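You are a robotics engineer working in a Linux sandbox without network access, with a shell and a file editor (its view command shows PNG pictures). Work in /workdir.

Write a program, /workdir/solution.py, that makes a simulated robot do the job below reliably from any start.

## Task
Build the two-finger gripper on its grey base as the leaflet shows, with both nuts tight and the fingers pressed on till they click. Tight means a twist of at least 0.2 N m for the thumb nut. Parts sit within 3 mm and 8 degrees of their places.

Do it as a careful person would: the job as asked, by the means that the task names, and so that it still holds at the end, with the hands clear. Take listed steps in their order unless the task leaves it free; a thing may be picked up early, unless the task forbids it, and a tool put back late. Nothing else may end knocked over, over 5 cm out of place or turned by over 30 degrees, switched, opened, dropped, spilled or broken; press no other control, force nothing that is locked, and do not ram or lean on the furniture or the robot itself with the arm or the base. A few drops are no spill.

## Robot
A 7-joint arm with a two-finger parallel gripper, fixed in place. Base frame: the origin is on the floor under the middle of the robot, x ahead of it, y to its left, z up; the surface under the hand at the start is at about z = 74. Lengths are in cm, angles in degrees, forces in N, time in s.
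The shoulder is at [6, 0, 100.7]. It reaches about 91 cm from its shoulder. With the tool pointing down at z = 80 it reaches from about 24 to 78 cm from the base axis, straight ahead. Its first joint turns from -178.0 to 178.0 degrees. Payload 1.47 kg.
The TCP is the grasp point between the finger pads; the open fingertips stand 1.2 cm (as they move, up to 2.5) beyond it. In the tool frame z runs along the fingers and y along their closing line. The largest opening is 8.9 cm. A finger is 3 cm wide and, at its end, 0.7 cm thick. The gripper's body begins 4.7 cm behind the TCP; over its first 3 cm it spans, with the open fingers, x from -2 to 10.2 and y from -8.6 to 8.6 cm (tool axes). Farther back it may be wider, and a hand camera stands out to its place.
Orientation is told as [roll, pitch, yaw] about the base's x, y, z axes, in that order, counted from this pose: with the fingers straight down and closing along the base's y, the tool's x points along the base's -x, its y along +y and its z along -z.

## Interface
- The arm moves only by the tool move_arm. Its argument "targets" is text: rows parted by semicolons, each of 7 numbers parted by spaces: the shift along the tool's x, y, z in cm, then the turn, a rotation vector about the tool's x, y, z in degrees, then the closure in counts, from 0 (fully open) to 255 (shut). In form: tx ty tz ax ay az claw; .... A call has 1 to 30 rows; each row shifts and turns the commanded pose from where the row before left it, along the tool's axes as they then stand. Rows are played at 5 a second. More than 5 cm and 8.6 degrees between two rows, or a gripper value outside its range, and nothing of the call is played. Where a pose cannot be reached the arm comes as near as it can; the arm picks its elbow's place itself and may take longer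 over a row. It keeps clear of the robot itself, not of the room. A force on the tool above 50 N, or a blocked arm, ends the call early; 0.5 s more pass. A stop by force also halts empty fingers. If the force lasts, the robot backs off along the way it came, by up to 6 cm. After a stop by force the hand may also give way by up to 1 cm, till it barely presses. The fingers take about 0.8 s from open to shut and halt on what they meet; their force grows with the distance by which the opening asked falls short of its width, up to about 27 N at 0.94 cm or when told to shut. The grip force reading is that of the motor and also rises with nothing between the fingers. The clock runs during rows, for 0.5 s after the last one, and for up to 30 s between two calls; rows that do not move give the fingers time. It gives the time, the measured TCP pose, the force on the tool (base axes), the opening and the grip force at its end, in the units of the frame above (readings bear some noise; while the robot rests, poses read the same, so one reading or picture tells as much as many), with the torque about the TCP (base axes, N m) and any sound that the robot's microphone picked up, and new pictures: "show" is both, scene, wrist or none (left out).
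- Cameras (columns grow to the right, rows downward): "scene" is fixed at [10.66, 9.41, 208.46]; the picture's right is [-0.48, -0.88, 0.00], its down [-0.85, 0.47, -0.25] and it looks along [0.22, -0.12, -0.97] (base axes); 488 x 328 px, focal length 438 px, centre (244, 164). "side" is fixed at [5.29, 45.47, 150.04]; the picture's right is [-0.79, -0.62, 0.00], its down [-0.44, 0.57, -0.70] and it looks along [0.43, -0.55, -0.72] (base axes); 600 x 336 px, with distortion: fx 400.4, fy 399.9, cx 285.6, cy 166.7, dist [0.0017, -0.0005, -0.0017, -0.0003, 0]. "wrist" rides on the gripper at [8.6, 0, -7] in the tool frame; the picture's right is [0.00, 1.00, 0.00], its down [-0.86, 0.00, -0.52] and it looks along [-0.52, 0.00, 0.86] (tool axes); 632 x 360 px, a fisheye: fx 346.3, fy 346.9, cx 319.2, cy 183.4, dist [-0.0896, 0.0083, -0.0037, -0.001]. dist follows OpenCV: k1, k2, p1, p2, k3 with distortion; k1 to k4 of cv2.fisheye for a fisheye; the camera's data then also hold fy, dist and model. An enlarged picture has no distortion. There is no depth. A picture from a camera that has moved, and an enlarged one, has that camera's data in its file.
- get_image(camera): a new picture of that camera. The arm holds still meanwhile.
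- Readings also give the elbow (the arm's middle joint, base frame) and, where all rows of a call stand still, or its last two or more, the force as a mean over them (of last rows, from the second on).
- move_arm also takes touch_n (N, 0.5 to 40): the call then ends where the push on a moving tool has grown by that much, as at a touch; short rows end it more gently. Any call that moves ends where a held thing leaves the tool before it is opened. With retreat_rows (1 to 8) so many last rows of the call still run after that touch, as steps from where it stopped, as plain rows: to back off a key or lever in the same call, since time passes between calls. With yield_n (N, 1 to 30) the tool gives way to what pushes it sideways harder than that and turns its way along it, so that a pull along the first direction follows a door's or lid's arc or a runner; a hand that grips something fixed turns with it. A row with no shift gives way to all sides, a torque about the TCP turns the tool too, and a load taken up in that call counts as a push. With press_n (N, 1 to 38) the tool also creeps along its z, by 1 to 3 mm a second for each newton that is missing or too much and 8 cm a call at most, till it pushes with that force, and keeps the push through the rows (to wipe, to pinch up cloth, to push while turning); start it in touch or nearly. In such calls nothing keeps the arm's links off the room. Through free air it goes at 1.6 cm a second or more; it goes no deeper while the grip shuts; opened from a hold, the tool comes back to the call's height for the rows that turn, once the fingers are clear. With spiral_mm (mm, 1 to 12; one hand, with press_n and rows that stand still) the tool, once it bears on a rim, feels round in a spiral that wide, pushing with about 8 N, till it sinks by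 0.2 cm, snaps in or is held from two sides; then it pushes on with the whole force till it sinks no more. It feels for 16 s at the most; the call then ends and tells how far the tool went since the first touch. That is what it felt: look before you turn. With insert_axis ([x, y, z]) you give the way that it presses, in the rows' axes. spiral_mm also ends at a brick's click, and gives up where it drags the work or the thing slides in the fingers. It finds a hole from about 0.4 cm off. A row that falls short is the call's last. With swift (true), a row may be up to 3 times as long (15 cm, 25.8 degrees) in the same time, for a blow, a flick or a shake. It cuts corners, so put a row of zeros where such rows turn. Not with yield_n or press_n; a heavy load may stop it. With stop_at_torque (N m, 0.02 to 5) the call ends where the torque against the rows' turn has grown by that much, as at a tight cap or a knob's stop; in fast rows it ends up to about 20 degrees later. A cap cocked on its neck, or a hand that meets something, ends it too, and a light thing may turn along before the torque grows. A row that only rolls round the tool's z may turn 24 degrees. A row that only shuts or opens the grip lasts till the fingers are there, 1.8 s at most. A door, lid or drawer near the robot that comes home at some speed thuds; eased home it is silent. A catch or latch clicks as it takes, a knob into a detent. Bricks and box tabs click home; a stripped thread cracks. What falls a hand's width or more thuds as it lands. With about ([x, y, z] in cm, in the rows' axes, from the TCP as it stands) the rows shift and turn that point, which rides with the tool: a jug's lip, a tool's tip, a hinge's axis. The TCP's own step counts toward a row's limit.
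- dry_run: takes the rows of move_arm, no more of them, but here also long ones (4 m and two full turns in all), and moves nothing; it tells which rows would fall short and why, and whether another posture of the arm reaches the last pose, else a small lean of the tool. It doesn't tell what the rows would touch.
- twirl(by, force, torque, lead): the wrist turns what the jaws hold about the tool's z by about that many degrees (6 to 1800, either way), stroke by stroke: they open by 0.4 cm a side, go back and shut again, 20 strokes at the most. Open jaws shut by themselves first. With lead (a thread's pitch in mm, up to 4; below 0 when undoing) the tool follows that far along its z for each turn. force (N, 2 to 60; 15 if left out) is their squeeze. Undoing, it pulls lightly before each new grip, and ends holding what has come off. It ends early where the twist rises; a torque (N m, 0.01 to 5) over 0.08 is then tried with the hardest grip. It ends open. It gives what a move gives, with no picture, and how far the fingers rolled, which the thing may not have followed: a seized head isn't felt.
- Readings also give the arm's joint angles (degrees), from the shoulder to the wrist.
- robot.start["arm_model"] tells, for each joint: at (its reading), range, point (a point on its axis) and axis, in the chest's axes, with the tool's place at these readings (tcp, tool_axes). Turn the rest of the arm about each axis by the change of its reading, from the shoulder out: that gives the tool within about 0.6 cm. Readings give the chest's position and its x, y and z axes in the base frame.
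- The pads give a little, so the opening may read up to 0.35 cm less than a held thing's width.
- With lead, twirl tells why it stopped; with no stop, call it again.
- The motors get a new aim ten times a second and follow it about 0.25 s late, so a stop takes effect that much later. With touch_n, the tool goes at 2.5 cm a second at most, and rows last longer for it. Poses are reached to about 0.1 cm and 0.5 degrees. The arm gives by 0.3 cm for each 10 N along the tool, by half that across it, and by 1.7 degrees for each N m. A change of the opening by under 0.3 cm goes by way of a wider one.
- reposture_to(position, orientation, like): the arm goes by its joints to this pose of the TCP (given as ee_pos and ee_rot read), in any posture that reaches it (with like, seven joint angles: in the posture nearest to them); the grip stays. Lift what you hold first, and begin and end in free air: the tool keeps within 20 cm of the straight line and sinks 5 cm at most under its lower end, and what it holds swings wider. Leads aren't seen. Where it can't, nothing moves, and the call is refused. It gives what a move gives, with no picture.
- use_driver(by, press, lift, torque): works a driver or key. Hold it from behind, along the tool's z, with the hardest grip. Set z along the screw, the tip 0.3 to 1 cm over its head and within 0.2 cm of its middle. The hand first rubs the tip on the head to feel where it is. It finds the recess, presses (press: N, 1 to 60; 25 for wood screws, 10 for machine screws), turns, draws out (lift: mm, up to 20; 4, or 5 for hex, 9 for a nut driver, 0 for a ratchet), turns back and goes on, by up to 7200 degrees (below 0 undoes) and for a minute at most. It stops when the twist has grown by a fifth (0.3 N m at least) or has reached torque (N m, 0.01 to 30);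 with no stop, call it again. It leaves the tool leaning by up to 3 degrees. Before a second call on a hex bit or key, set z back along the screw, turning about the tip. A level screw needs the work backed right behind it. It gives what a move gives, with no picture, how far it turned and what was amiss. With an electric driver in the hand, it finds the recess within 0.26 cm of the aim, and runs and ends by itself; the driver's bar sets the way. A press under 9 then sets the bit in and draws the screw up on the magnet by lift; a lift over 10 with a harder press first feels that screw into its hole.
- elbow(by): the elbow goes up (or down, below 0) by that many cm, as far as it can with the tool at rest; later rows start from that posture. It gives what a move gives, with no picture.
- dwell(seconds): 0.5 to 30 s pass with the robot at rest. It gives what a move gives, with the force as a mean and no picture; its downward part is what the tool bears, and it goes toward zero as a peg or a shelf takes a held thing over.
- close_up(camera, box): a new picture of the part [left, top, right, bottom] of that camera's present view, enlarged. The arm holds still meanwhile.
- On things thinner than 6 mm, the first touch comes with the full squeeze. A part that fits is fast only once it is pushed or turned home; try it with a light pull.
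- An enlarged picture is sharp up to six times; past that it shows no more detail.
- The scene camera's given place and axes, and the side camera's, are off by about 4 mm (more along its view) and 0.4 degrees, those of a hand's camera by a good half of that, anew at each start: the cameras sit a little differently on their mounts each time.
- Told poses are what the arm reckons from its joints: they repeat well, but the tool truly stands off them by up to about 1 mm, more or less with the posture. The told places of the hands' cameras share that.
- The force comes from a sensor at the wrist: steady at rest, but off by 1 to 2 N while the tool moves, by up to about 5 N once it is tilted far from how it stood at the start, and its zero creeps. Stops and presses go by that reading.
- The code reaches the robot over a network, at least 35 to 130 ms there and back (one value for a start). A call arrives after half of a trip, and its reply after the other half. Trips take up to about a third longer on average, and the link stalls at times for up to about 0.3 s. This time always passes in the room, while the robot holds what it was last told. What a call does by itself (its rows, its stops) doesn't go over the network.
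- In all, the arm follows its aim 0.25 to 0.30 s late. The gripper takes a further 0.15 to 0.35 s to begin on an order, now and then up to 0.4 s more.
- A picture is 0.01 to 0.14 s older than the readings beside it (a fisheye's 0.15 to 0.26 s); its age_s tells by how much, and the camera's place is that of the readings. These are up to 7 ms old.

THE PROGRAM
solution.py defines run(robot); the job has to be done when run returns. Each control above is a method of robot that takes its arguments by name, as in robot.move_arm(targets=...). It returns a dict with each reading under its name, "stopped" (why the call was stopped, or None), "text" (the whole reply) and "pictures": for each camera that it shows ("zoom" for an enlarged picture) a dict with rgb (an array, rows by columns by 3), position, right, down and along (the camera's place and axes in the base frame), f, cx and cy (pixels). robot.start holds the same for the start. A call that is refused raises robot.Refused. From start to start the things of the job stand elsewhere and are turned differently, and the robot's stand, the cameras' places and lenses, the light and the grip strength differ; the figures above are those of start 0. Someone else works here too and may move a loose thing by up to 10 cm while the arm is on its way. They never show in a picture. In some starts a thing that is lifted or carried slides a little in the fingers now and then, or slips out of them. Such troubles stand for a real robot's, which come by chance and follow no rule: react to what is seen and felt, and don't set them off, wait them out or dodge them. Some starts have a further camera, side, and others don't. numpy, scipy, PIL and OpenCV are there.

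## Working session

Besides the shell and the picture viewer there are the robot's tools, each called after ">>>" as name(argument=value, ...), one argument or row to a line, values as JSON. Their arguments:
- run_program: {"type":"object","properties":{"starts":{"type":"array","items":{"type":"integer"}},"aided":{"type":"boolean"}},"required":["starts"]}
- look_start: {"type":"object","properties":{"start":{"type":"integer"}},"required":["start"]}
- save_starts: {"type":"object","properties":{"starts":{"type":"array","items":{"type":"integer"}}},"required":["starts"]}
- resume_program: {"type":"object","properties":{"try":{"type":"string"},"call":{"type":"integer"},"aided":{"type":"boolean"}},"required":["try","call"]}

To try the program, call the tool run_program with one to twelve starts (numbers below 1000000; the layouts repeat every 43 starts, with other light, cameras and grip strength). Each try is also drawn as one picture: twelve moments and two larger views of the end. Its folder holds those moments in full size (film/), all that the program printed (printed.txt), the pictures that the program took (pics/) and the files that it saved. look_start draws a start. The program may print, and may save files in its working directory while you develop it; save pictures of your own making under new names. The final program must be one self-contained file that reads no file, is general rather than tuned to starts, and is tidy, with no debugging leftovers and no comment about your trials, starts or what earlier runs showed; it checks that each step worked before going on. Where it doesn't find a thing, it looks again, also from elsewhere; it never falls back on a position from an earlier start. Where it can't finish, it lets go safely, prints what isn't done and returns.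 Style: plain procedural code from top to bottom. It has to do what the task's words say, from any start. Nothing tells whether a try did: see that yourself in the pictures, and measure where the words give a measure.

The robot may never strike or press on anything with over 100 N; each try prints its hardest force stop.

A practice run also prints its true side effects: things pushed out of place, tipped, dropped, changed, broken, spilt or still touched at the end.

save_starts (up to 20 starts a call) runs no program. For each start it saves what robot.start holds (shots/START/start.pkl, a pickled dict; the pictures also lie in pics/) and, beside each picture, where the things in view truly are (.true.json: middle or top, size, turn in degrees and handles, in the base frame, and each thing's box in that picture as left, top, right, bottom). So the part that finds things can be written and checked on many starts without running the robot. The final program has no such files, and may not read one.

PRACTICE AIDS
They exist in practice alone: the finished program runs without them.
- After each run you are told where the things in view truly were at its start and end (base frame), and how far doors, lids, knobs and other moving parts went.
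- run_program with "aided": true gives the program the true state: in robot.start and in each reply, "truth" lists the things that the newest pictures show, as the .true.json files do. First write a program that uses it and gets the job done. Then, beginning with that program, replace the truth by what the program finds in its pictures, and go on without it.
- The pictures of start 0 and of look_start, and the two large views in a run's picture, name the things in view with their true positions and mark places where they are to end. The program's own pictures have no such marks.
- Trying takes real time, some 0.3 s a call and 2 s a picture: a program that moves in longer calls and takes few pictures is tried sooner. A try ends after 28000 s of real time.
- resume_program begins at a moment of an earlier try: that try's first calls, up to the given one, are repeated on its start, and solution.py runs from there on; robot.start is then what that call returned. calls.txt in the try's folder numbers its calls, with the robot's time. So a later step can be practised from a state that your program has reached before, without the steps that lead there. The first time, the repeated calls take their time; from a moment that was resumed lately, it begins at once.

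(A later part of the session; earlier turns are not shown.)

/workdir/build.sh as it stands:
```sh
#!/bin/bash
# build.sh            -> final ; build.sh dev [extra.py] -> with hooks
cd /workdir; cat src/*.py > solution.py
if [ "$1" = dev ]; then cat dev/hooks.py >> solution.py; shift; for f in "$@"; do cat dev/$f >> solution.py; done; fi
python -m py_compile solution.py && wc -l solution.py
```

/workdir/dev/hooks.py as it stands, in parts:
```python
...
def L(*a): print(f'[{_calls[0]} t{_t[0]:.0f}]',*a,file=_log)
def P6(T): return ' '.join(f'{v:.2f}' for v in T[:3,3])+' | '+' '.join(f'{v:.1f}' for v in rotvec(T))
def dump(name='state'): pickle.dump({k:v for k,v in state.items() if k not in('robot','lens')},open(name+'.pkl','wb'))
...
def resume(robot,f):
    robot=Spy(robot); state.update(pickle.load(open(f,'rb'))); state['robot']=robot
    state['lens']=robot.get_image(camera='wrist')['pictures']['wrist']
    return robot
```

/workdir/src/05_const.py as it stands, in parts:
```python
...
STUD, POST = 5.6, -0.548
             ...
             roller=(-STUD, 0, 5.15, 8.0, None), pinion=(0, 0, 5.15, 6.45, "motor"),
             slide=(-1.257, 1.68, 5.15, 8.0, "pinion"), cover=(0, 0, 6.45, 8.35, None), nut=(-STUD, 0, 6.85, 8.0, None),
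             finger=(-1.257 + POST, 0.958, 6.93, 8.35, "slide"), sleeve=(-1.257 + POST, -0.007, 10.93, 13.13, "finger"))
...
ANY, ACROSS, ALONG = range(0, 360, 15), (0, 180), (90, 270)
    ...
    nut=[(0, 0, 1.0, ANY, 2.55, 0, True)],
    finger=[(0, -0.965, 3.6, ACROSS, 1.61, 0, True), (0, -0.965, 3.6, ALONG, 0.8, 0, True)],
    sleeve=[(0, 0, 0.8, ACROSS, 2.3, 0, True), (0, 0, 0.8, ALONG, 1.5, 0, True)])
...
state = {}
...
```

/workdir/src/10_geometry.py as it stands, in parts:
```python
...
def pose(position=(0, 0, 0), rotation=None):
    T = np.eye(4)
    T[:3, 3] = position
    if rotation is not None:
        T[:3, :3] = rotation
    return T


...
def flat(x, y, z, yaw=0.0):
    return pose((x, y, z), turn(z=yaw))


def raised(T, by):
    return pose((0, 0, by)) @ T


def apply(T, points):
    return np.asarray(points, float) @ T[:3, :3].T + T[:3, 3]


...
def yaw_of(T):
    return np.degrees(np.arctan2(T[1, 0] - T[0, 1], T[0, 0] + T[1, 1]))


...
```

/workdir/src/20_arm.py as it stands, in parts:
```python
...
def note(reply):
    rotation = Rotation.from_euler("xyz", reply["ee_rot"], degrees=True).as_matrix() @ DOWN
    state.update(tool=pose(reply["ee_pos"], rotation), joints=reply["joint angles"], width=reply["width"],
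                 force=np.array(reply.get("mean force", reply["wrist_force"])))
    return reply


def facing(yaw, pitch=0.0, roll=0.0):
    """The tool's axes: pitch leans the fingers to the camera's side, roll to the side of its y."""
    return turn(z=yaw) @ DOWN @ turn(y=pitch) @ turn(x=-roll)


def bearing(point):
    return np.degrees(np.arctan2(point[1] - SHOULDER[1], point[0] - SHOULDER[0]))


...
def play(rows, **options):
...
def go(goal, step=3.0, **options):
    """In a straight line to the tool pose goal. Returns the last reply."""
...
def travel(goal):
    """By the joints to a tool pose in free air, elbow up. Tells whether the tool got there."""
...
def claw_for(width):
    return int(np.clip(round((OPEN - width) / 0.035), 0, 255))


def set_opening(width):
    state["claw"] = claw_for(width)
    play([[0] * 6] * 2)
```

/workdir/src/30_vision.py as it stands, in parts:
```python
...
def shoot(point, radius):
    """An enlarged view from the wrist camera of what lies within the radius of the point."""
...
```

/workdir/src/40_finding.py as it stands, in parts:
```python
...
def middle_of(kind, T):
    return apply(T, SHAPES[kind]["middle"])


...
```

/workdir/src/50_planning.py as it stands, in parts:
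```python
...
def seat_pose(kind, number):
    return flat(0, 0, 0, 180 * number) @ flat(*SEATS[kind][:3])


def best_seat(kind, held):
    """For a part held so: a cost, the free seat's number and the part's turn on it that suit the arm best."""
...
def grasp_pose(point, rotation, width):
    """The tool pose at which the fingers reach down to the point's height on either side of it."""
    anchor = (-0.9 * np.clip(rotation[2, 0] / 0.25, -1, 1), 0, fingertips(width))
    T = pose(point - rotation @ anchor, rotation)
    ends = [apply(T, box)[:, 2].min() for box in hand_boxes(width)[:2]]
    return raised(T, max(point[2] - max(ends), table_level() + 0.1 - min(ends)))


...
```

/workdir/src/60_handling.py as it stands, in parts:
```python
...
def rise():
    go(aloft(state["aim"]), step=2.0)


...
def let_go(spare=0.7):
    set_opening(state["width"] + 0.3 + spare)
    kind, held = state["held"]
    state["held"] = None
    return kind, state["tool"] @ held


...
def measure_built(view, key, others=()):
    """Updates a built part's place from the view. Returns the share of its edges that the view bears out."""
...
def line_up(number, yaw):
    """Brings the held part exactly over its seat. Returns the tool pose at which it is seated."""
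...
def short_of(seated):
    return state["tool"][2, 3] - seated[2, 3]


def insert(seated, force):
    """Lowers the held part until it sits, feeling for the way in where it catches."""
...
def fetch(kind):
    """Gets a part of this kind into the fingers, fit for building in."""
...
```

```bash
cd /workdir && cat > dev/x4.py <<'E'
def yaw(r): return [(t['yaw']) for t in r.get('truth',[]) if 'nut' in t['name'] and t['centre'][2]>78]
def run(robot):
    robot=resume(robot,'/workdir/runs/011_start3/state13.pkl')
    state['claw']=claw_for(3.9); r=play([[0]*6])
    def step(a,n=1,z=0,**k):
        r=play([[0,0,z,0,0,a]]*n,show='wrist',**k)
        if a>0: L('>>',a,n,k or '','q7',r['joint angles'][6],'M',r['ft_torque'][2],'F',r['wrist_force'],'w',r['width'],'nut',yaw(r),r['stopped'] or '')
    home=pose(state['tool'][:3,3],facing(yaw_of(state['base'])+180+90))
    def back():
        set_opening(3.6); travel(home); L('q7',state['joints'][6])
    home=pose(state['tool'][:3,3],facing(200))
    def back():
        set_opening(3.6); r=play([[0,0,0,0,0,-15]]*int((state['joints'][6]+40)/15)); state['aim']=state['tool']; go(home); set_opening(0)
    for a,n,k in [(24,7,{})]*5+[(25.5,7,dict(swift=True))]*4+[(12,14,{})]*3:
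        back(); step(a,n,**k)
    for th in (0.2,0.22,0.24,0.26,0.28,0.3):
        back(); step(24,7,stop_at_torque=th)
    set_opening(3.6)
E
./build.sh dev x4.py
```

```text
1122 solution.py
```

>>> resume_program(
  try="011_start3",
  call=244,
  aided=true,
)

```text
start 3: the program crashed; ended at 744 s after 68 calls; force stops 0; side effects: none; picture: runs/017_start3/film.png
truly, at the start (base frame, cm): gear motor middle [41.5, 10.4, 76.8], turned -71.0 degrees; gear case middle [54.1, 16.9, 74.9], turned 177.0 degrees; brass pinion middle [44.3, -33.6, 75.1], turned -140.0 degrees; slotted cover middle [57.1, -33.9, 75.4], turned -88.0 degrees; spacer tube middle [33.1, 23.4, 75.8], turned -177.0 degrees; guide roller middle [41.6, 3.5, 74.6], turned 100.0 degrees; toothed slide middle [43.6, -46.4, 75.6], turned -146.0 degrees; finger sleeve middle [39.4, -16.1, 75.2], turned -68.0 degrees; spacer tube middle [32.1, -20.5, 75.8], turned 20.0 degrees; guide roller middle [56.6, -3.5, 74.6], turned 97.0 degrees; toothed slide middle [36.7, -24.2, 75.6], turned 67.0 degrees; finger sleeve middle [41.9, -0.3, 75.2], turned -58.0 degrees; thumb nut middle [29.3, 15.9, 75.2], turned 54.0 degrees; gripper finger middle [59.3, -9.5, 77.1], turned -94.0 degrees; thumb nut middle [36.9, 17.5, 75.2], turned -67.0 degrees; gripper finger middle [34.4, -14.0, 77.1], turned 49.0 degrees
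truly, at the end (base frame, cm): gear motor middle [49.0, -12.0, 77.8], turned -179.0 degrees; gear case middle [49.0, -11.9, 79.5], turned 90.0 degrees; brass pinion middle [49.0, -12.0, 80.3], turned -177.0 degrees; slotted cover middle [49.0, -12.0, 80.6], turned -90.0 degrees; spacer tube middle [49.0, -6.4, 76.8], turned -178.0 degrees; toothed slide middle [50.8, -10.7, 80.8], turned -90.0 degrees; finger sleeve middle [39.4, -16.1, 75.2], turned -68.0 degrees; spacer tube middle [49.0, -17.6, 76.8], turned 5.0 degrees; guide roller middle [49.0, -17.5, 79.8], turned -54.0 degrees; toothed slide middle [47.3, -13.4, 80.8], turned 90.0 degrees; finger sleeve middle [41.9, -0.3, 75.2], turned -58.0 degrees; thumb nut middle [29.3, 15.9, 75.2], turned 54.0 degrees; gripper finger middle [59.3, -9.5, 77.1], turned -94.0 degrees; thumb nut middle [49.0, -17.6, 82.0], turned 91.0 degrees; gripper finger middle [34.4, -14.0, 77.1], turned 49.0 degrees; cover rest middle [57.2, -33.9, 74.6], turned -88.0 degrees
Traceback (most recent call last):
  File "solution.py", line 1121, in run
    back(); step(24,7,stop_at_torque=th)
    ~~~~^^
  File "solution.py", line 1117, in back
    set_opening(3.6); r=play([[0,0,0,0,0,-15]]*int((state['joints'][6]+40)/15)); state['aim']=state['tool']; go(home); set_opening(0)
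                        ~~~~^^^^^^^^^^^^^^^^^^^^^^^^^^^^^^^^^^^^^^^^^^^^^^^^^^^
  File "solution.py", line 315, in play
    return reply
           ^^^^^
UnboundLocalError: cannot access local variable 'reply' where it is not associated with a value
```

```bash
cd /workdir && grep '>>' runs/017_start3/log.txt | cut -c1-170
```

```text
[7 t628] >> 24 7  q7 122.8 M -0.02 F [-2.2, 1.6, 0.3] w 2.57 nut [96.0] 
[12 t638] >> 24 7  q7 122.3 M 0.01 F [0.9, -0.8, -0.2] w 2.57 nut [96.0] 
[17 t647] >> 24 7  q7 122.4 M 0.04 F [1.8, -0.8, -0.3] w 2.57 nut [95.0] 
[22 t656] >> 24 7  q7 122.2 M 0.06 F [-0.4, 0.3, 0.0] w 2.57 nut [94.0] 
[27 t665] >> 24 7  q7 122.3 M 0.05 F [-0.1, -0.3, -0.3] w 2.57 nut [94.0] 
[32 t675] >> 25.5 7 {'swift': True} q7 131.9 M 0.1 F [0.3, -0.7, 0.3] w 2.57 nut [93.0] 
[37 t684] >> 25.5 7 {'swift': True} q7 132.2 M 0.2 F [-2.5, 2.2, 0.3] w 2.57 nut [93.0] 
[42 t694] >> 25.5 7 {'swift': True} q7 132.3 M 0.16 F [-0.3, 0.0, 0.0] w 2.57 nut [92.0] 
[47 t703] >> 25.5 7 {'swift': True} q7 132.2 M 0.17 F [-0.1, 0.0, -0.4] w 2.57 nut [92.0] 
[52 t714] >> 12 14  q7 121.7 M 0.09 F [-1.9, 1.9, 0.3] w 2.61 nut [92.0] 
[57 t724] >> 12 14  q7 121.8 M 0.06 F [-0.8, 0.0, -0.2] w 2.61 nut [91.0] 
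[62 t735] >> 12 14  q7 122.1 M 0.07 F [0.6, -0.6, -0.4] w 2.61 nut [91.0] 
[67 t743] >> 24 7 {'stop_at_torque': 0.2} q7 -40.2 M -0.07 F [0.5, 1.4, -0.5] w 2.61 nut [91.0] stopped in row 2: the torque grew by the amount asked; the commanded pose 
```

```bash
cd /workdir
python - <<'E'
p='/workdir/src/05_const.py'; s=open(p).read()
s=s.replace("nut=(-STUD, 0, 6.85, 8.0, None)","nut=(-STUD, 0, 7.65, 8.0, None)")
s=s.replace("finger=[(0, -0.965, 3.6, ACROSS, 1.61, 0, True), (0, -0.965, 3.6, ALONG, 0.8, 0, True)]","finger=[(0, -0.965, 1.85, ACROSS, 1.61, 0, True), (0, -0.6, 1.85, ALONG, 0.8, 0, True)]")
open(p,'w').write(s)
E
cat > src/65_fasten.py <<'E'
def roll(by, **options):
    """Turns the hand about its own axis. Tells whether it was stopped."""
    count = int(abs(by) // 24) + 1
    stopped = play([[0, 0, 0, 0, 0, by / count]] * count, **options)["stopped"]
    aim = state["aim"]
    state["aim"] = aim @ flat(0, 0, 0, yaw_of(inv(aim) @ state["tool"]) if stopped else by)
    return bool(stopped)


def stroke(**options):
    """Takes a new grip on the nut between the fingers and turns it clockwise. Tells whether it was stopped."""
    set_opening(3.4)
    roll(-135 - state["joints"][6])
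    set_opening(0)
    return roll(270, **options)


E
cat > dev/x4.py <<'E'
def tr(name):
    r=state['robot'].get_image(camera='wrist')
    for t in r.get('truth',[]):
        if name in t['name'] and t['centre'][2]>78: L('TRUTH',t['name'],apply(inv(state['base']),t['centre']).round(2),t['yaw'],t['tilt'],t['foot_top_z'])
def run(robot):
    robot=resume(robot,'/workdir/runs/010_start9/state234.pkl')
    state['base']=raised(state['base'],0.05); state['built']={k:raised(T,-0.05) for k,T in state['built'].items()}
    for i in range(2):
        fetch('nut')
        _,number,yaw=best_seat(*state['held'])
        seated=line_up(number,yaw)
        L('seated',P6(inv(state['base'])@seated))
        L(insert(seated,4)); tr('nut')
        note(robot.twirl(by=450,lead=1.25)); tr('nut')
        state['held']=None; state['claw']=claw_for(3.9)
        play([[0,0,-1,0,0,0]]*4)
        T=state['base']@seat_pose('nut',number)
        tool=grasp_pose(apply(T,(0,0,0.2)),facing(bearing(T[:3,3])+180),2.55)
        travel(raised(tool,4)); play([[0]*6])
        state['built']['nut',number]=raised(seat_pose('nut',number),-0.15)
        view=shoot(middle_of('nut',T),5); measure_built(view,('nut',number))
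        go(tool,step=0.5,touch_n=5)
        for j in range(12):
            s=stroke(stop_at_torque=0.1); tr('nut')
            if s: break
        for j in range(8): stroke(); tr('nut')
        for th in (0.2,0.23,0.26): stroke(stop_at_torque=th)
        tr('nut')
        set_opening(3.4); roll(-state['joints'][6]); rise()
        state['built']['nut',number]=raised(seat_pose('nut',number),-0.8)
        dump(f'state{_calls[0]}')
E
./build.sh dev x4.py
```

```text
1152 solution.py
```

>>> resume_program(
  try="010_start9",
  call=234,
  aided=true,
)

```text
start 9: the program ran to its end; ended at 884 s after 223 calls; force stops 0; side effects: none; picture: runs/018_start9/film.png
truly, at the start (base frame, cm): gear motor middle [43.2, 49.5, 76.8], turned -22.0 degrees; gear case middle [59.5, 53.0, 74.9], turned -68.0 degrees; brass pinion middle [56.9, 28.1, 75.1], turned -170.0 degrees; slotted cover middle [77.4, 24.0, 75.4], turned -54.0 degrees; spacer tube middle [30.1, 54.9, 75.8], turned -97.0 degrees; guide roller middle [45.4, 39.2, 74.6], turned -161.0 degrees; toothed slide middle [55.2, 21.4, 75.6], turned -36.0 degrees; finger sleeve middle [40.6, 31.4, 75.2], turned -69.0 degrees; spacer tube middle [28.4, 45.5, 75.8], turned 30.0 degrees; guide roller middle [36.6, 63.4, 74.6], turned -131.0 degrees; toothed slide middle [61.7, 21.0, 75.6], turned -35.0 degrees; finger sleeve middle [38.3, 43.1, 75.2], turned -34.0 degrees; thumb nut middle [48.3, 25.4, 75.2], turned 55.0 degrees; gripper finger middle [75.7, 38.4, 77.1], turned 99.0 degrees; thumb nut middle [32.8, 41.3, 75.2], turned -46.0 degrees; gripper finger middle [67.6, 32.5, 77.1], turned -20.0 degrees
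truly, at the end (base frame, cm): gear motor middle [57.3, 40.3, 77.8], turned -134.0 degrees; gear case middle [57.3, 40.3, 79.5], turned 135.0 degrees; brass pinion middle [57.3, 40.3, 80.3], turned -132.0 degrees; slotted cover middle [57.3, 40.3, 80.6], turned -45.0 degrees; spacer tube middle [53.3, 44.3, 76.8], turned -22.0 degrees; guide roller middle [61.2, 36.4, 79.8], turned 78.0 degrees; toothed slide middle [57.1, 38.1, 80.8], turned 135.0 degrees; finger sleeve middle [40.6, 31.4, 75.2], turned -69.0 degrees; spacer tube middle [61.3, 36.4, 76.8], turned -119.0 degrees; guide roller middle [53.3, 44.3, 79.7], turned -56.0 degrees; toothed slide middle [57.6, 42.4, 80.7], turned -45.0 degrees; finger sleeve middle [38.3, 43.1, 75.2], turned -34.0 degrees; thumb nut middle [61.2, 36.3, 82.0], turned -26.0 degrees; gripper finger middle [75.7, 38.4, 77.1], turned 99.0 degrees; thumb nut middle [53.3, 44.3, 82.0], turned -47.0 degrees; gripper finger middle [67.6, 32.5, 77.1], turned -20.0 degrees
```

```bash
cd /workdir && grep -v 'move 2 ' runs/018_start9/log.txt | grep -v 'w 3.4[0-9]* g' | cut -c1-190 | awk '/TRUTH/{ if ($0 ~ /\[ *-?5\./) print; next} {print}' | head -120
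```

```text
[1 t0] take nut
[1 t0] plan_grasp nut
[1 t0]    -> 4.14 -16.93 3.59 | 0.0 0.0 -75.2 (2.55, (0, 0, 1.0), True) stretch 41.7
[2 t451]   . repo   4.14 -16.89 12.93 F [0.4, 0.2, 0.2] M [-0.04, 0.06, 0.0] w 6.72 g 0.0 q3 5 q7 -28 
[4 t453]    search nut v 1 [0.69, 0.68, 0.07] [-0.    0.04  0.05]
[4 t453] plan_grasp nut
[4 t453]    -> 4.10 -16.90 3.64 | -0.0 -0.0 -90.2 (2.55, (0, 0, 1.0), True) stretch 41.7
[5 t457]   . move 9 {'touch_n': 6} 4.17 -16.93 6.03 F [0.08, 0.05, 0.31] M [-0.02, -0.02, 0.0] w 3.8 g 0.1 q3 3 q7 -13 
[6 t460]   . move 11 {'touch_n': 5} 4.14 -16.89 3.57 F [0.22, -0.01, 0.31] M [-0.01, 0.04, 0.0] w 3.8 g 0.1 q3 3 q7 -13 
[7 t461] line_up 1 0
[8 t464]   . move 8  4.13 -16.91 13.83 F [-0.16, -0.05, -0.34] M [-0.03, 0.01, 0.0] w 2.6 g 28.6 q3 4 q7 -14 
[9 t466]   . repo   5.59 -0.01 13.78 F [-0.1, 0.0, -0.2] M [-0.01, -0.01, 0.0] w 2.6 g 28.8 q3 -0 q7 78 
[10 t468]   . move 4 {'touch_n': 6} 5.64 0.03 12.10 F [-0.03, 0.1, -0.44] M [-0.05, 0.0, 0.0] w 2.6 g 27.6 q3 -0 q7 78 
[11 t468]    fit nut v 2 0.79 [0.06 0.05 0.09] [0.2 0.  0. ]
[11 t468]    fit nut v 2 0.78 [0.07 0.05 0.08] [0.1 0.  0. ]
[11 t468]    fit base v 2 0.66 [ 0.02 -0.04  0.07] [ 0.   0.  -0.1]
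[12 t469]   . move 3 {'touch_n': 5} 5.54 0.07 11.86 F [-0.1, 0.06, -0.36] M [0.02, 0.0, 0.0] w 2.6 g 28.4 q3 -0 q7 78 
[12 t469] seated 5.55 0.06 11.20 | 179.9 0.0 -0.2
[12 t469] insert 4
[13 t471]   . move 7 {'touch_n': 4} 5.48 0.05 11.08 F [-0.1, 0.4, 0.6] M [0.0, 0.0, 0.0] w 2.6 g 27.8 q3 -0 q7 78 stopped in row 6: the force on the tool changed by as much as was asked; the
[13 t471] True
[14 t471] TRUTH thumb nut [5.46 0.   8.83] -35.0 0 [81.6, 84.0]
[15 t500]   . twir  {'by': 450, 'lead': 1.25} 5.47 0.04 11.01 F [0.0, -0.11, 0.21] M [-0.01, 0.03, 0.0] w 3.92 g 0.1 q3 -18 q7 161 fingers rolled: 450.0 / strokes: 4
[16 t500] TRUTH thumb nut [5.46 0.   8.63] -126.0 0 [81.4, 83.8]
[17 t502]   . move 4  5.53 0.02 15.03 F [0.2, 0.1, 0.2] M [-0.02, 0.03, -0.01] w 3.92 g 0.1 q3 -19 q7 162 
[18 t506]   . repo   5.54 0.04 14.38 F [0.2, 0.1, 0.1] M [-0.03, 0.04, 0.0] w 3.92 g 0.0 q3 1 q7 0 
[19 t507]   . move 1  5.56 0.03 14.38 F [-0.03, 0.09, 0.11] M [-0.04, -0.02, -0.01] w 3.92 g 0.0 q3 1 q7 0 
[20 t507]    fit nut v 3 0.74 [-0.04  0.02 -0.07] [0. 0. 0.]
[21 t510]   . move 10 {'touch_n': 5} 5.55 0.01 10.37 F [-0.04, -0.03, 0.33] M [-0.06, -0.03, -0.01] w 3.92 g 0.1 q3 1 q7 0 
[25 t517]   . move 12 {'stop_at_torque': 0.1} 5.44 0.08 10.27 F [-0.1, 4.2, 0.3] M [0.09, -0.02, 0.0] w 2.52 g 28.3 q3 -24 q7 125 
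[26 t517] TRUTH thumb nut [5.46 0.   8.53] -35.0 0 [81.3, 83.7]
[30 t528]   . move 12 {'stop_at_torque': 0.1} 5.44 0.14 10.34 F [-0.7, 3.6, 0.1] M [0.01, -0.01, 0.01] w 2.56 g 27.5 q3 -24 q7 135 
[31 t528] TRUTH thumb nut [5.46 0.   8.43] 55.0 0 [81.2, 83.6]
[35 t537]   . move 12 {'stop_at_torque': 0.1} 5.41 0.14 10.29 F [0.5, 3.9, 0.5] M [0.16, -0.01, 0.02] w 2.56 g 27.8 q3 -25 q7 135 
[36 t537] TRUTH thumb nut [5.46 0.   8.33] 145.0 0 [81.1, 83.5]
[40 t547]   . move 12 {'stop_at_torque': 0.1} 5.42 0.14 10.32 F [0.6, 3.9, 0.4] M [-0.03, -0.02, 0.02] w 2.56 g 28.5 q3 -24 q7 135 
[41 t547] TRUTH thumb nut [5.46 0.   8.23] -126.0 0 [81.0, 83.4]
[45 t558]   . move 12 {'stop_at_torque': 0.1} 5.46 0.09 10.33 F [-0.1, 4.0, 0.5] M [-0.02, -0.02, 0.02] w 2.56 g 28.2 q3 -24 q7 135 
[46 t558] TRUTH thumb nut [5.46 0.   8.13] -36.0 0 [80.9, 83.3]
[50 t568]   . move 12 {'stop_at_torque': 0.1} 5.43 0.09 10.24 F [0.2, 4.0, 0.3] M [0.2, 0.03, 0.02] w 2.56 g 27.7 q3 -24 q7 135 
[51 t568] TRUTH thumb nut [5.46 0.   8.03] 53.0 0 [80.8, 83.2]
[55 t576]   . move 12 {'stop_at_torque': 0.1} 5.59 -0.03 10.26 F [0.2, -0.3, 0.4] M [-0.01, -0.03, -0.1] w 2.6 g 27.6 q3 16 q7 -58 stopped in row 5: the torque grew by the amount asked; the 
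[56 t576] TRUTH thumb nut [5.46 0.   8.03] -2.0 0 [80.8, 83.2]
[60 t583]   . move 12  5.56 -0.08 10.25 F [-2.8, -1.7, 0.3] M [-0.04, 0.06, 0.28] w 2.56 g 27.9 q3 -18 q7 121 
[61 t583] TRUTH thumb nut [5.46 0.   8.03] -23.0 0 [80.8, 83.2]
[65 t593]   . move 12  5.49 -0.01 10.26 F [0.9, 1.2, 0.4] M [0.01, 0.03, 0.09] w 2.56 g 27.5 q3 -20 q7 134 
[66 t593] TRUTH thumb nut [5.46 0.   8.03] -23.0 0 [80.8, 83.2]
[70 t603]   . move 12  5.49 -0.01 10.27 F [-1.9, 0.4, 0.3] M [-0.04, -0.06, 0.02] w 2.56 g 28.2 q3 -21 q7 135 
[71 t603] TRUTH thumb nut [5.46 0.   8.03] -24.0 0 [80.8, 83.2]
[75 t613]   . move 12  5.51 -0.01 10.26 F [-1.0, 0.4, 0.1] M [0.08, -0.06, 0.08] w 2.56 g 27.8 q3 -20 q7 135 
[76 t613] TRUTH thumb nut [5.46 0.   8.03] -24.0 0 [80.8, 83.2]
[80 t622]   . move 12  5.50 -0.04 10.25 F [-3.7, -1.3, 1.0] M [0.03, 0.02, 0.12] w 2.56 g 27.7 q3 -21 q7 135 
[81 t622] TRUTH thumb nut [5.46 0.   8.03] -25.0 0 [80.8, 83.2]
[85 t631]   . move 12  5.51 -0.01 10.24 F [-0.7, 0.7, 0.3] M [0.05, 0.01, 0.08] w 2.56 g 27.8 q3 -20 q7 135 
[86 t631] TRUTH thumb nut [5.46 0.   8.03] -25.0 0 [80.8, 83.2]
[90 t641]   . move 12  5.49 0.00 10.26 F [0.6, 1.5, 0.5] M [0.06, -0.03, 0.09] w 2.56 g 27.7 q3 -21 q7 135 
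[91 t641] TRUTH thumb nut [5.46 0.   8.03] -26.0 0 [80.8, 83.2]
[95 t650]   . move 12  5.49 -0.03 10.25 F [-2.2, 0.4, 0.5] M [0.0, -0.05, 0.12] w 2.56 g 27.6 q3 -20 q7 136 
[96 t650] TRUTH thumb nut [5.46 0.   8.03] -27.0 0 [80.8, 83.2]
[100 t657]   . move 12 {'stop_at_torque': 0.2} 5.41 0.04 10.27 F [1.0, 1.6, 0.4] M [0.12, -0.05, -0.05] w 2.52 g 27.4 q3 28 q7 -109 stopped in row 2: the torque grew by the amount asked; the
[104 t662]   . move 12 {'stop_at_torque': 0.23} 5.47 0.05 10.24 F [0.3, 0.2, 0.5] M [-0.02, 0.04, -0.13] w 2.56 g 27.6 q3 31 q7 -126 stopped in row 2: the torque grew by the amount asked; th
[108 t667]   . move 12 {'stop_at_torque': 0.26} 5.49 0.06 10.24 F [-0.6, -0.3, 0.3] M [-0.03, -0.02, -0.09] w 2.6 g 27.5 q3 31 q7 -123 stopped in row 2: the torque grew by the amount asked; 
[109 t667] TRUTH thumb nut [5.46 0.   8.03] -26.0 0 [80.8, 83.2]
[112 t672] take nut
[112 t672] plan_grasp nut
[112 t672]    -> -18.06 -16.50 3.51 | -0.0 -0.0 -90.1 (2.55, (0, 0, 1.0), True) stretch 41.6
[115 t676]    search nut v 4 [0.68, 0.11, 0.09] [0.   0.02 0.01]
[115 t676] plan_grasp nut
[115 t676]    -> -18.07 -16.48 3.52 | -0.0 -0.0 -90.1 (2.55, (0, 0, 1.0), True) stretch 41.7
[116 t680]   . move 10 {'touch_n': 6} -18.05 -16.53 5.93 F [0.1, -0.21, 0.35] M [0.02, 0.06, 0.0] w 3.84 g 0.1 q3 -1 q7 12 
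[117 t683]   . move 11 {'touch_n': 5} -18.07 -16.52 3.51 F [0.07, -0.1, 0.35] M [0.0, 0.01, 0.01] w 3.84 g 0.1 q3 -1 q7 12 
[118 t684] line_up 0 0
[119 t687]   . move 8  -18.06 -16.52 14.85 F [0.17, -0.39, -0.23] M [-0.03, 0.02, -0.01] w 2.56 g 28.2 q3 -0 q7 12 
[120 t690]   . repo   -5.50 -0.04 14.73 F [-0.1, -0.4, -0.5] M [0.02, -0.01, 0.0] w 2.56 g 28.0 q3 3 q7 -91 
[121 t692]   . move 5 {'touch_n': 6} -5.54 -0.04 12.09 F [0.1, -0.13, -0.42] M [0.01, -0.05, 0.0] w 2.56 g 27.8 q3 3 q7 -91 
[122 t692]    fit nut v 5 0.71 [-0.05 -0.08  0.01] [-0.1  0.6  0. ]
[122 t692]    fit nut v 5 0.72 [-0.05 -0.08  0.01] [-0.1  0.5  0. ]
[122 t692]    fit base v 5 0.75 [-0.03  0.05 -0.12] [0.  0.  0.1]
[123 t693]   . move 4 {'touch_n': 5} -5.61 0.08 11.81 F [0.1, -0.21, -0.37] M [0.0, 0.01, 0.0] w 2.56 g 27.7 q3 3 q7 -90 
[123 t693] seated -5.64 0.07 11.18 | 0.0 179.4 0.1
[123 t693] insert 4
[124 t695]   . move 7 {'touch_n': 4} -5.61 0.06 11.21 F [0.1, -0.1, 0.6] M [-0.04, 0.07, -0.01] w 2.56 g 27.9 q3 3 q7 -90 stopped in row 5: the force on the tool changed by as much as was as
[124 t695] True
[125 t695] TRUTH thumb nut [ 5.51 -0.02  8.15] -26.0 0 [80.8, 83.2]
[125 t695] TRUTH thumb nut [-5.73  0.08  8.95] 44.0 0 [81.6, 84.0]
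[126 t716]   . twir  {'by': 450, 'lead': 1.25} -5.71 0.02 11.11 F [0.13, 0.02, 0.25] M [-0.04, 0.0, 0.0] w 3.88 g 0.0 q3 -31 q7 166 fingers rolled: 450.0 / strokes: 3
[127 t716] TRUTH thumb nut [ 5.51 -0.02  8.15] -26.0 0 [80.8, 83.2]
[127 t716] TRUTH thumb nut [-5.73  0.08  8.75] -46.0 0 [81.4, 83.8]
[128 t718]   . move 4  -5.67 -0.00 15.14 F [-0.1, -0.1, -0.1] M [-0.02, -0.01, -0.01] w 3.88 g 0.1 q3 -32 q7 166 
[129 t722]   . repo   -5.56 -0.00 14.35 F [0.1, -0.3, 0.5] M [0.02, 0.02, 0.0] w 3.88 g 0.0 q3 -2 q7 -1 
[130 t722]   . move 1  -5.55 0.01 14.36 F [0.14, -0.19, 0.26] M [0.0, 0.01, 0.0] w 3.88 g 0.0 q3 -2 q7 -1 
[131 t722]    fit nut v 6 0.73 [ 0.01 -0.01  0.02] [0. 0. 0.]
[132 t725]   . move 10 {'touch_n': 5} -5.58 -0.04 10.36 F [0.08, -0.31, 0.28] M [0.02, 0.03, 0.0] w 3.88 g 0.1 q3 -2 q7 -1 
[136 t734]   . move 12 {'stop_at_torque': 0.1} -5.66 0.03 10.28 F [1.9, 3.3, 0.2] M [0.15, 0.12, 0.02] w 2.52 g 28.1 q3 -26 q7 125 
[137 t734] TRUTH thumb nut [ 5.51 -0.02  8.15] -26.0 0 [80.8, 83.2]
[137 t734] TRUTH thumb nut [-5.73  0.08  8.65] 43.0 0 [81.3, 83.7]
[141 t743]   . move 12 {'stop_at_torque': 0.1} -5.69 0.10 10.29 F [2.0, 4.4, 0.4] M [0.06, -0.14, 0.02] w 2.56 g 27.8 q3 -30 q7 134 
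[142 t743] TRUTH thumb nut [ 5.51 -0.02  8.15] -26.0 0 [80.8, 83.2]
[142 t743] TRUTH thumb nut [-5.73  0.08  8.55] 133.0 0 [81.2, 83.6]
[144 t748]   . move 12  -5.62 -0.02 10.36 F [-0.5, -0.5, 0.6] M [0.05, -0.07, 0.0] w 3.36 g 0.0 q3 21 q7 -115 
[146 t752]   . move 12 {'stop_at_torque': 0.1} -5.71 0.09 10.27 F [1.5, 4.2, 0.3] M [0.04, 0.01, 0.02] w 2.56 g 27.7 q3 -30 q7 135 
[147 t752] TRUTH thumb nut [ 5.51 -0.02  8.15] -26.0 0 [80.8, 83.2]
[147 t752] TRUTH thumb nut [-5.73  0.08  8.45] -137.0 0 [81.1, 83.5]
[149 t757]   . move 12  -5.56 -0.00 10.36 F [0.0, -0.1, 0.2] M [-0.01, 0.01, -0.01] w 3.36 g 0.0 q3 21 q7 -114 
[151 t762]   . move 12 {'stop_at_torque': 0.1} -5.71 0.08 10.28 F [1.0, 4.0, 0.3] M [0.09, -0.13, 0.01] w 2.56 g 27.4 q3 -30 q7 134 
[152 t762] TRUTH thumb nut [ 5.51 -0.02  8.15] -26.0 0 [80.8, 83.2]
[152 t762] TRUTH thumb nut [-5.73  0.08  8.35] -48.0 0 [81.0, 83.4]
[154 t767]   . move 12  -5.62 -0.03 10.33 F [0.0, 0.2, -0.1] M [-0.08, -0.01, 0.0] w 3.36 g 0.1 q3 20 q7 -114 
[156 t772]   . move 12 {'stop_at_torque': 0.1} -5.71 0.15 10.31 F [1.3, 4.6, 0.1] M [0.2, 0.03, 0.0] w 2.6 g 28.7 q3 -30 q7 135 
[157 t772] TRUTH thumb nut [ 5.51 -0.02  8.15] -26.0 0 [80.8, 83.2]
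[157 t772] TRUTH thumb nut [-5.73  0.08  8.35] 42.0 0 [81.0, 83.4]
[159 t777]   . move 12  -5.59 -0.02 10.39 F [-0.2, -0.4, 0.2] M [0.04, -0.02, -0.01] w 3.36 g 0.1 q3 21 q7 -114 
[161 t782]   . move 12 {'stop_at_torque': 0.1} -5.71 0.09 10.31 F [0.8, 4.3, 0.3] M [0.15, 0.0, 0.01] w 2.6 g 27.5 q3 -30 q7 135 
[162 t782] TRUTH thumb nut [ 5.51 -0.02  8.15] -26.0 0 [80.8, 83.2]
[162 t782] TRUTH thumb nut [-5.73  0.08  8.25] 132.0 0 [80.9, 83.3]
[164 t787]   . move 12  -5.61 0.01 10.36 F [0.2, -0.2, 0.2] M [-0.01, 0.01, -0.01] w 3.36 g 0.0 q3 21 q7 -114 
[166 t790]   . move 12 {'stop_at_torque': 0.1} -5.67 0.03 10.34 F [-0.6, 0.6, 0.3] M [-0.01, 0.03, -0.1] w 2.6 g 27.7 q3 -3 q7 4 stopped in row 7: the torque grew by the amount asked; the co
[167 t790] TRUTH thumb nut [ 5.51 -0.02  8.15] -26.0 0 [80.8, 83.2]
[167 t790] TRUTH thumb nut [-5.73  0.08  8.15] 3.0 0 [80.8, 83.2]
[171 t798]   . move 12  -5.66 0.06 10.31 F [-0.4, 0.8, 0.3] M [0.0, -0.12, 0.17] w 2.6 g 28.1 q3 -26 q7 125 
```

```bash
cd /workdir && ls runs/018_start9/state*; tail -2 runs/018_start9/calls.txt; grep TRUTH runs/018_start9/log.txt | tail -20 | grep -- '-5\.' | cut -c1-90; cat > dev/x4.py <<'E'
def tr(name):
    r=state['robot'].get_image(camera='wrist')
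    for t in r.get('truth',[]):
        if name in t['name'] and t['centre'][2]>78: L('TRUTH',t['name'],apply(inv(state['base']),t['centre']).round(2),t['yaw'],t['tilt'],t['foot_top_z'])
def run(robot):
    robot=resume(robot,'/workdir/runs/018_start9/state223.pkl')
    for kind in ('finger','finger','sleeve','sleeve'):
        fetch(kind)
        _,number,yaw=best_seat(*state['held'])
        seated=line_up(number,yaw)
        L('seated',P6(inv(state['base'])@seated))
        go(raised(seated,-0.3),step=0.15,touch_n=4); tr(kind)
        for j in range(14):
            r=play([[0,0,0.15,0,0,0]]+[[0]*6]*2); tr(kind)
            if r['wrist_force'][2]>30 or 'click' in r['text'] or kind=='sleeve' and short_of(seated)<-0.35: break
        state['aim']=pose(state['tool'][:3,3],seated[:3,:3]); shoot(state['tool'][:3,3]-(0,0,2),5)
        play([[0,0,-r['wrist_force'][2]*0.03,0,0,0]]+[[0]*6]*2)
        let_go(); state['built'][kind,number]=seat_pose(kind,number)
        rise(); tr(kind)
        view=shoot(state['base'][:3,3]+(0,0,9),6)
        measure_built(view,(kind,number))
        dump(f'state{_calls[0]}')
E
./build.sh dev x4.py
```

```text
runs/018_start9/state112.pkl
runs/018_start9/state223.pkl
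456 882.8 s move_arm
457 884.5 s move_arm
[167 t790] TRUTH thumb nut [-5.73  0.08  8.15] 3.0 0 [80.8, 83.2]
[172 t798] TRUTH thumb nut [-5.73  0.08  8.15] -40.0 0 [80.8, 83.2]
[177 t807] TRUTH thumb nut [-5.73  0.08  8.15] -42.0 0 [80.8, 83.2]
[182 t816] TRUTH thumb nut [-5.73  0.08  8.15] -43.0 0 [80.8, 83.2]
[187 t826] TRUTH thumb nut [-5.73  0.08  8.15] -45.0 0 [80.8, 83.2]
[192 t835] TRUTH thumb nut [-5.73  0.08  8.15] -45.0 0 [80.8, 83.2]
[197 t844] TRUTH thumb nut [-5.73  0.08  8.15] -46.0 0 [80.8, 83.2]
[202 t853] TRUTH thumb nut [-5.73  0.08  8.15] -47.0 0 [80.8, 83.2]
[207 t863] TRUTH thumb nut [-5.73  0.08  8.15] -47.0 0 [80.8, 83.2]
[220 t879] TRUTH thumb nut [-5.73  0.08  8.15] -47.0 0 [80.8, 83.2]
1143 solution.py
```

>>> resume_program(
  try="018_start9",
  call=457,
  aided=true,
)

```text
start 9: the program ran to its end; ended at 1118 s after 201 calls; force stops 0; side effects: none; picture: runs/019_start9/film.png
truly, at the start (base frame, cm): gear motor middle [43.2, 49.5, 76.8], turned -22.0 degrees; gear case middle [59.5, 53.0, 74.9], turned -68.0 degrees; brass pinion middle [56.9, 28.1, 75.1], turned -170.0 degrees; slotted cover middle [77.4, 24.0, 75.4], turned -54.0 degrees; spacer tube middle [30.1, 54.9, 75.8], turned -97.0 degrees; guide roller middle [45.4, 39.2, 74.6], turned -161.0 degrees; toothed slide middle [55.2, 21.4, 75.6], turned -36.0 degrees; finger sleeve middle [40.6, 31.4, 75.2], turned -69.0 degrees; spacer tube middle [28.4, 45.5, 75.8], turned 30.0 degrees; guide roller middle [36.6, 63.4, 74.6], turned -131.0 degrees; toothed slide middle [61.7, 21.0, 75.6], turned -35.0 degrees; finger sleeve middle [38.3, 43.1, 75.2], turned -34.0 degrees; thumb nut middle [48.3, 25.4, 75.2], turned 55.0 degrees; gripper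 finger middle [75.7, 38.4, 77.1], turned 99.0 degrees; thumb nut middle [32.8, 41.3, 75.2], turned -46.0 degrees; gripper finger middle [67.6, 32.5, 77.1], turned -20.0 degrees
truly, at the end (base frame, cm): gear motor middle [57.3, 40.3, 77.8], turned -134.0 degrees; gear case middle [57.3, 40.3, 79.5], turned 135.0 degrees; brass pinion middle [57.3, 40.3, 80.3], turned -132.0 degrees; slotted cover middle [57.3, 40.3, 80.6], turned -45.0 degrees; toothed slide middle [57.1, 38.1, 80.8], turned 135.0 degrees; finger sleeve middle [56.1, 41.7, 86.4], turned -44.0 degrees; spacer tube middle [61.3, 36.4, 76.8], turned -119.0 degrees; toothed slide middle [57.6, 42.5, 80.7], turned -45.0 degrees; finger sleeve middle [58.6, 38.9, 86.4], turned -46.0 degrees; thumb nut middle [61.2, 36.3, 82.0], turned -26.0 degrees; gripper finger middle [58.0, 38.3, 84.1], turned 135.0 degrees; thumb nut middle [53.3, 44.3, 82.0], turned -47.0 degrees; gripper finger middle [56.7, 42.3, 84.1], turned -44.0 degrees; leaflet middle [76.6, 61.0, 87.3], turned -44.0 degrees; cover rest middle [77.4, 24.0, 74.6], turned -54.0 degrees
```

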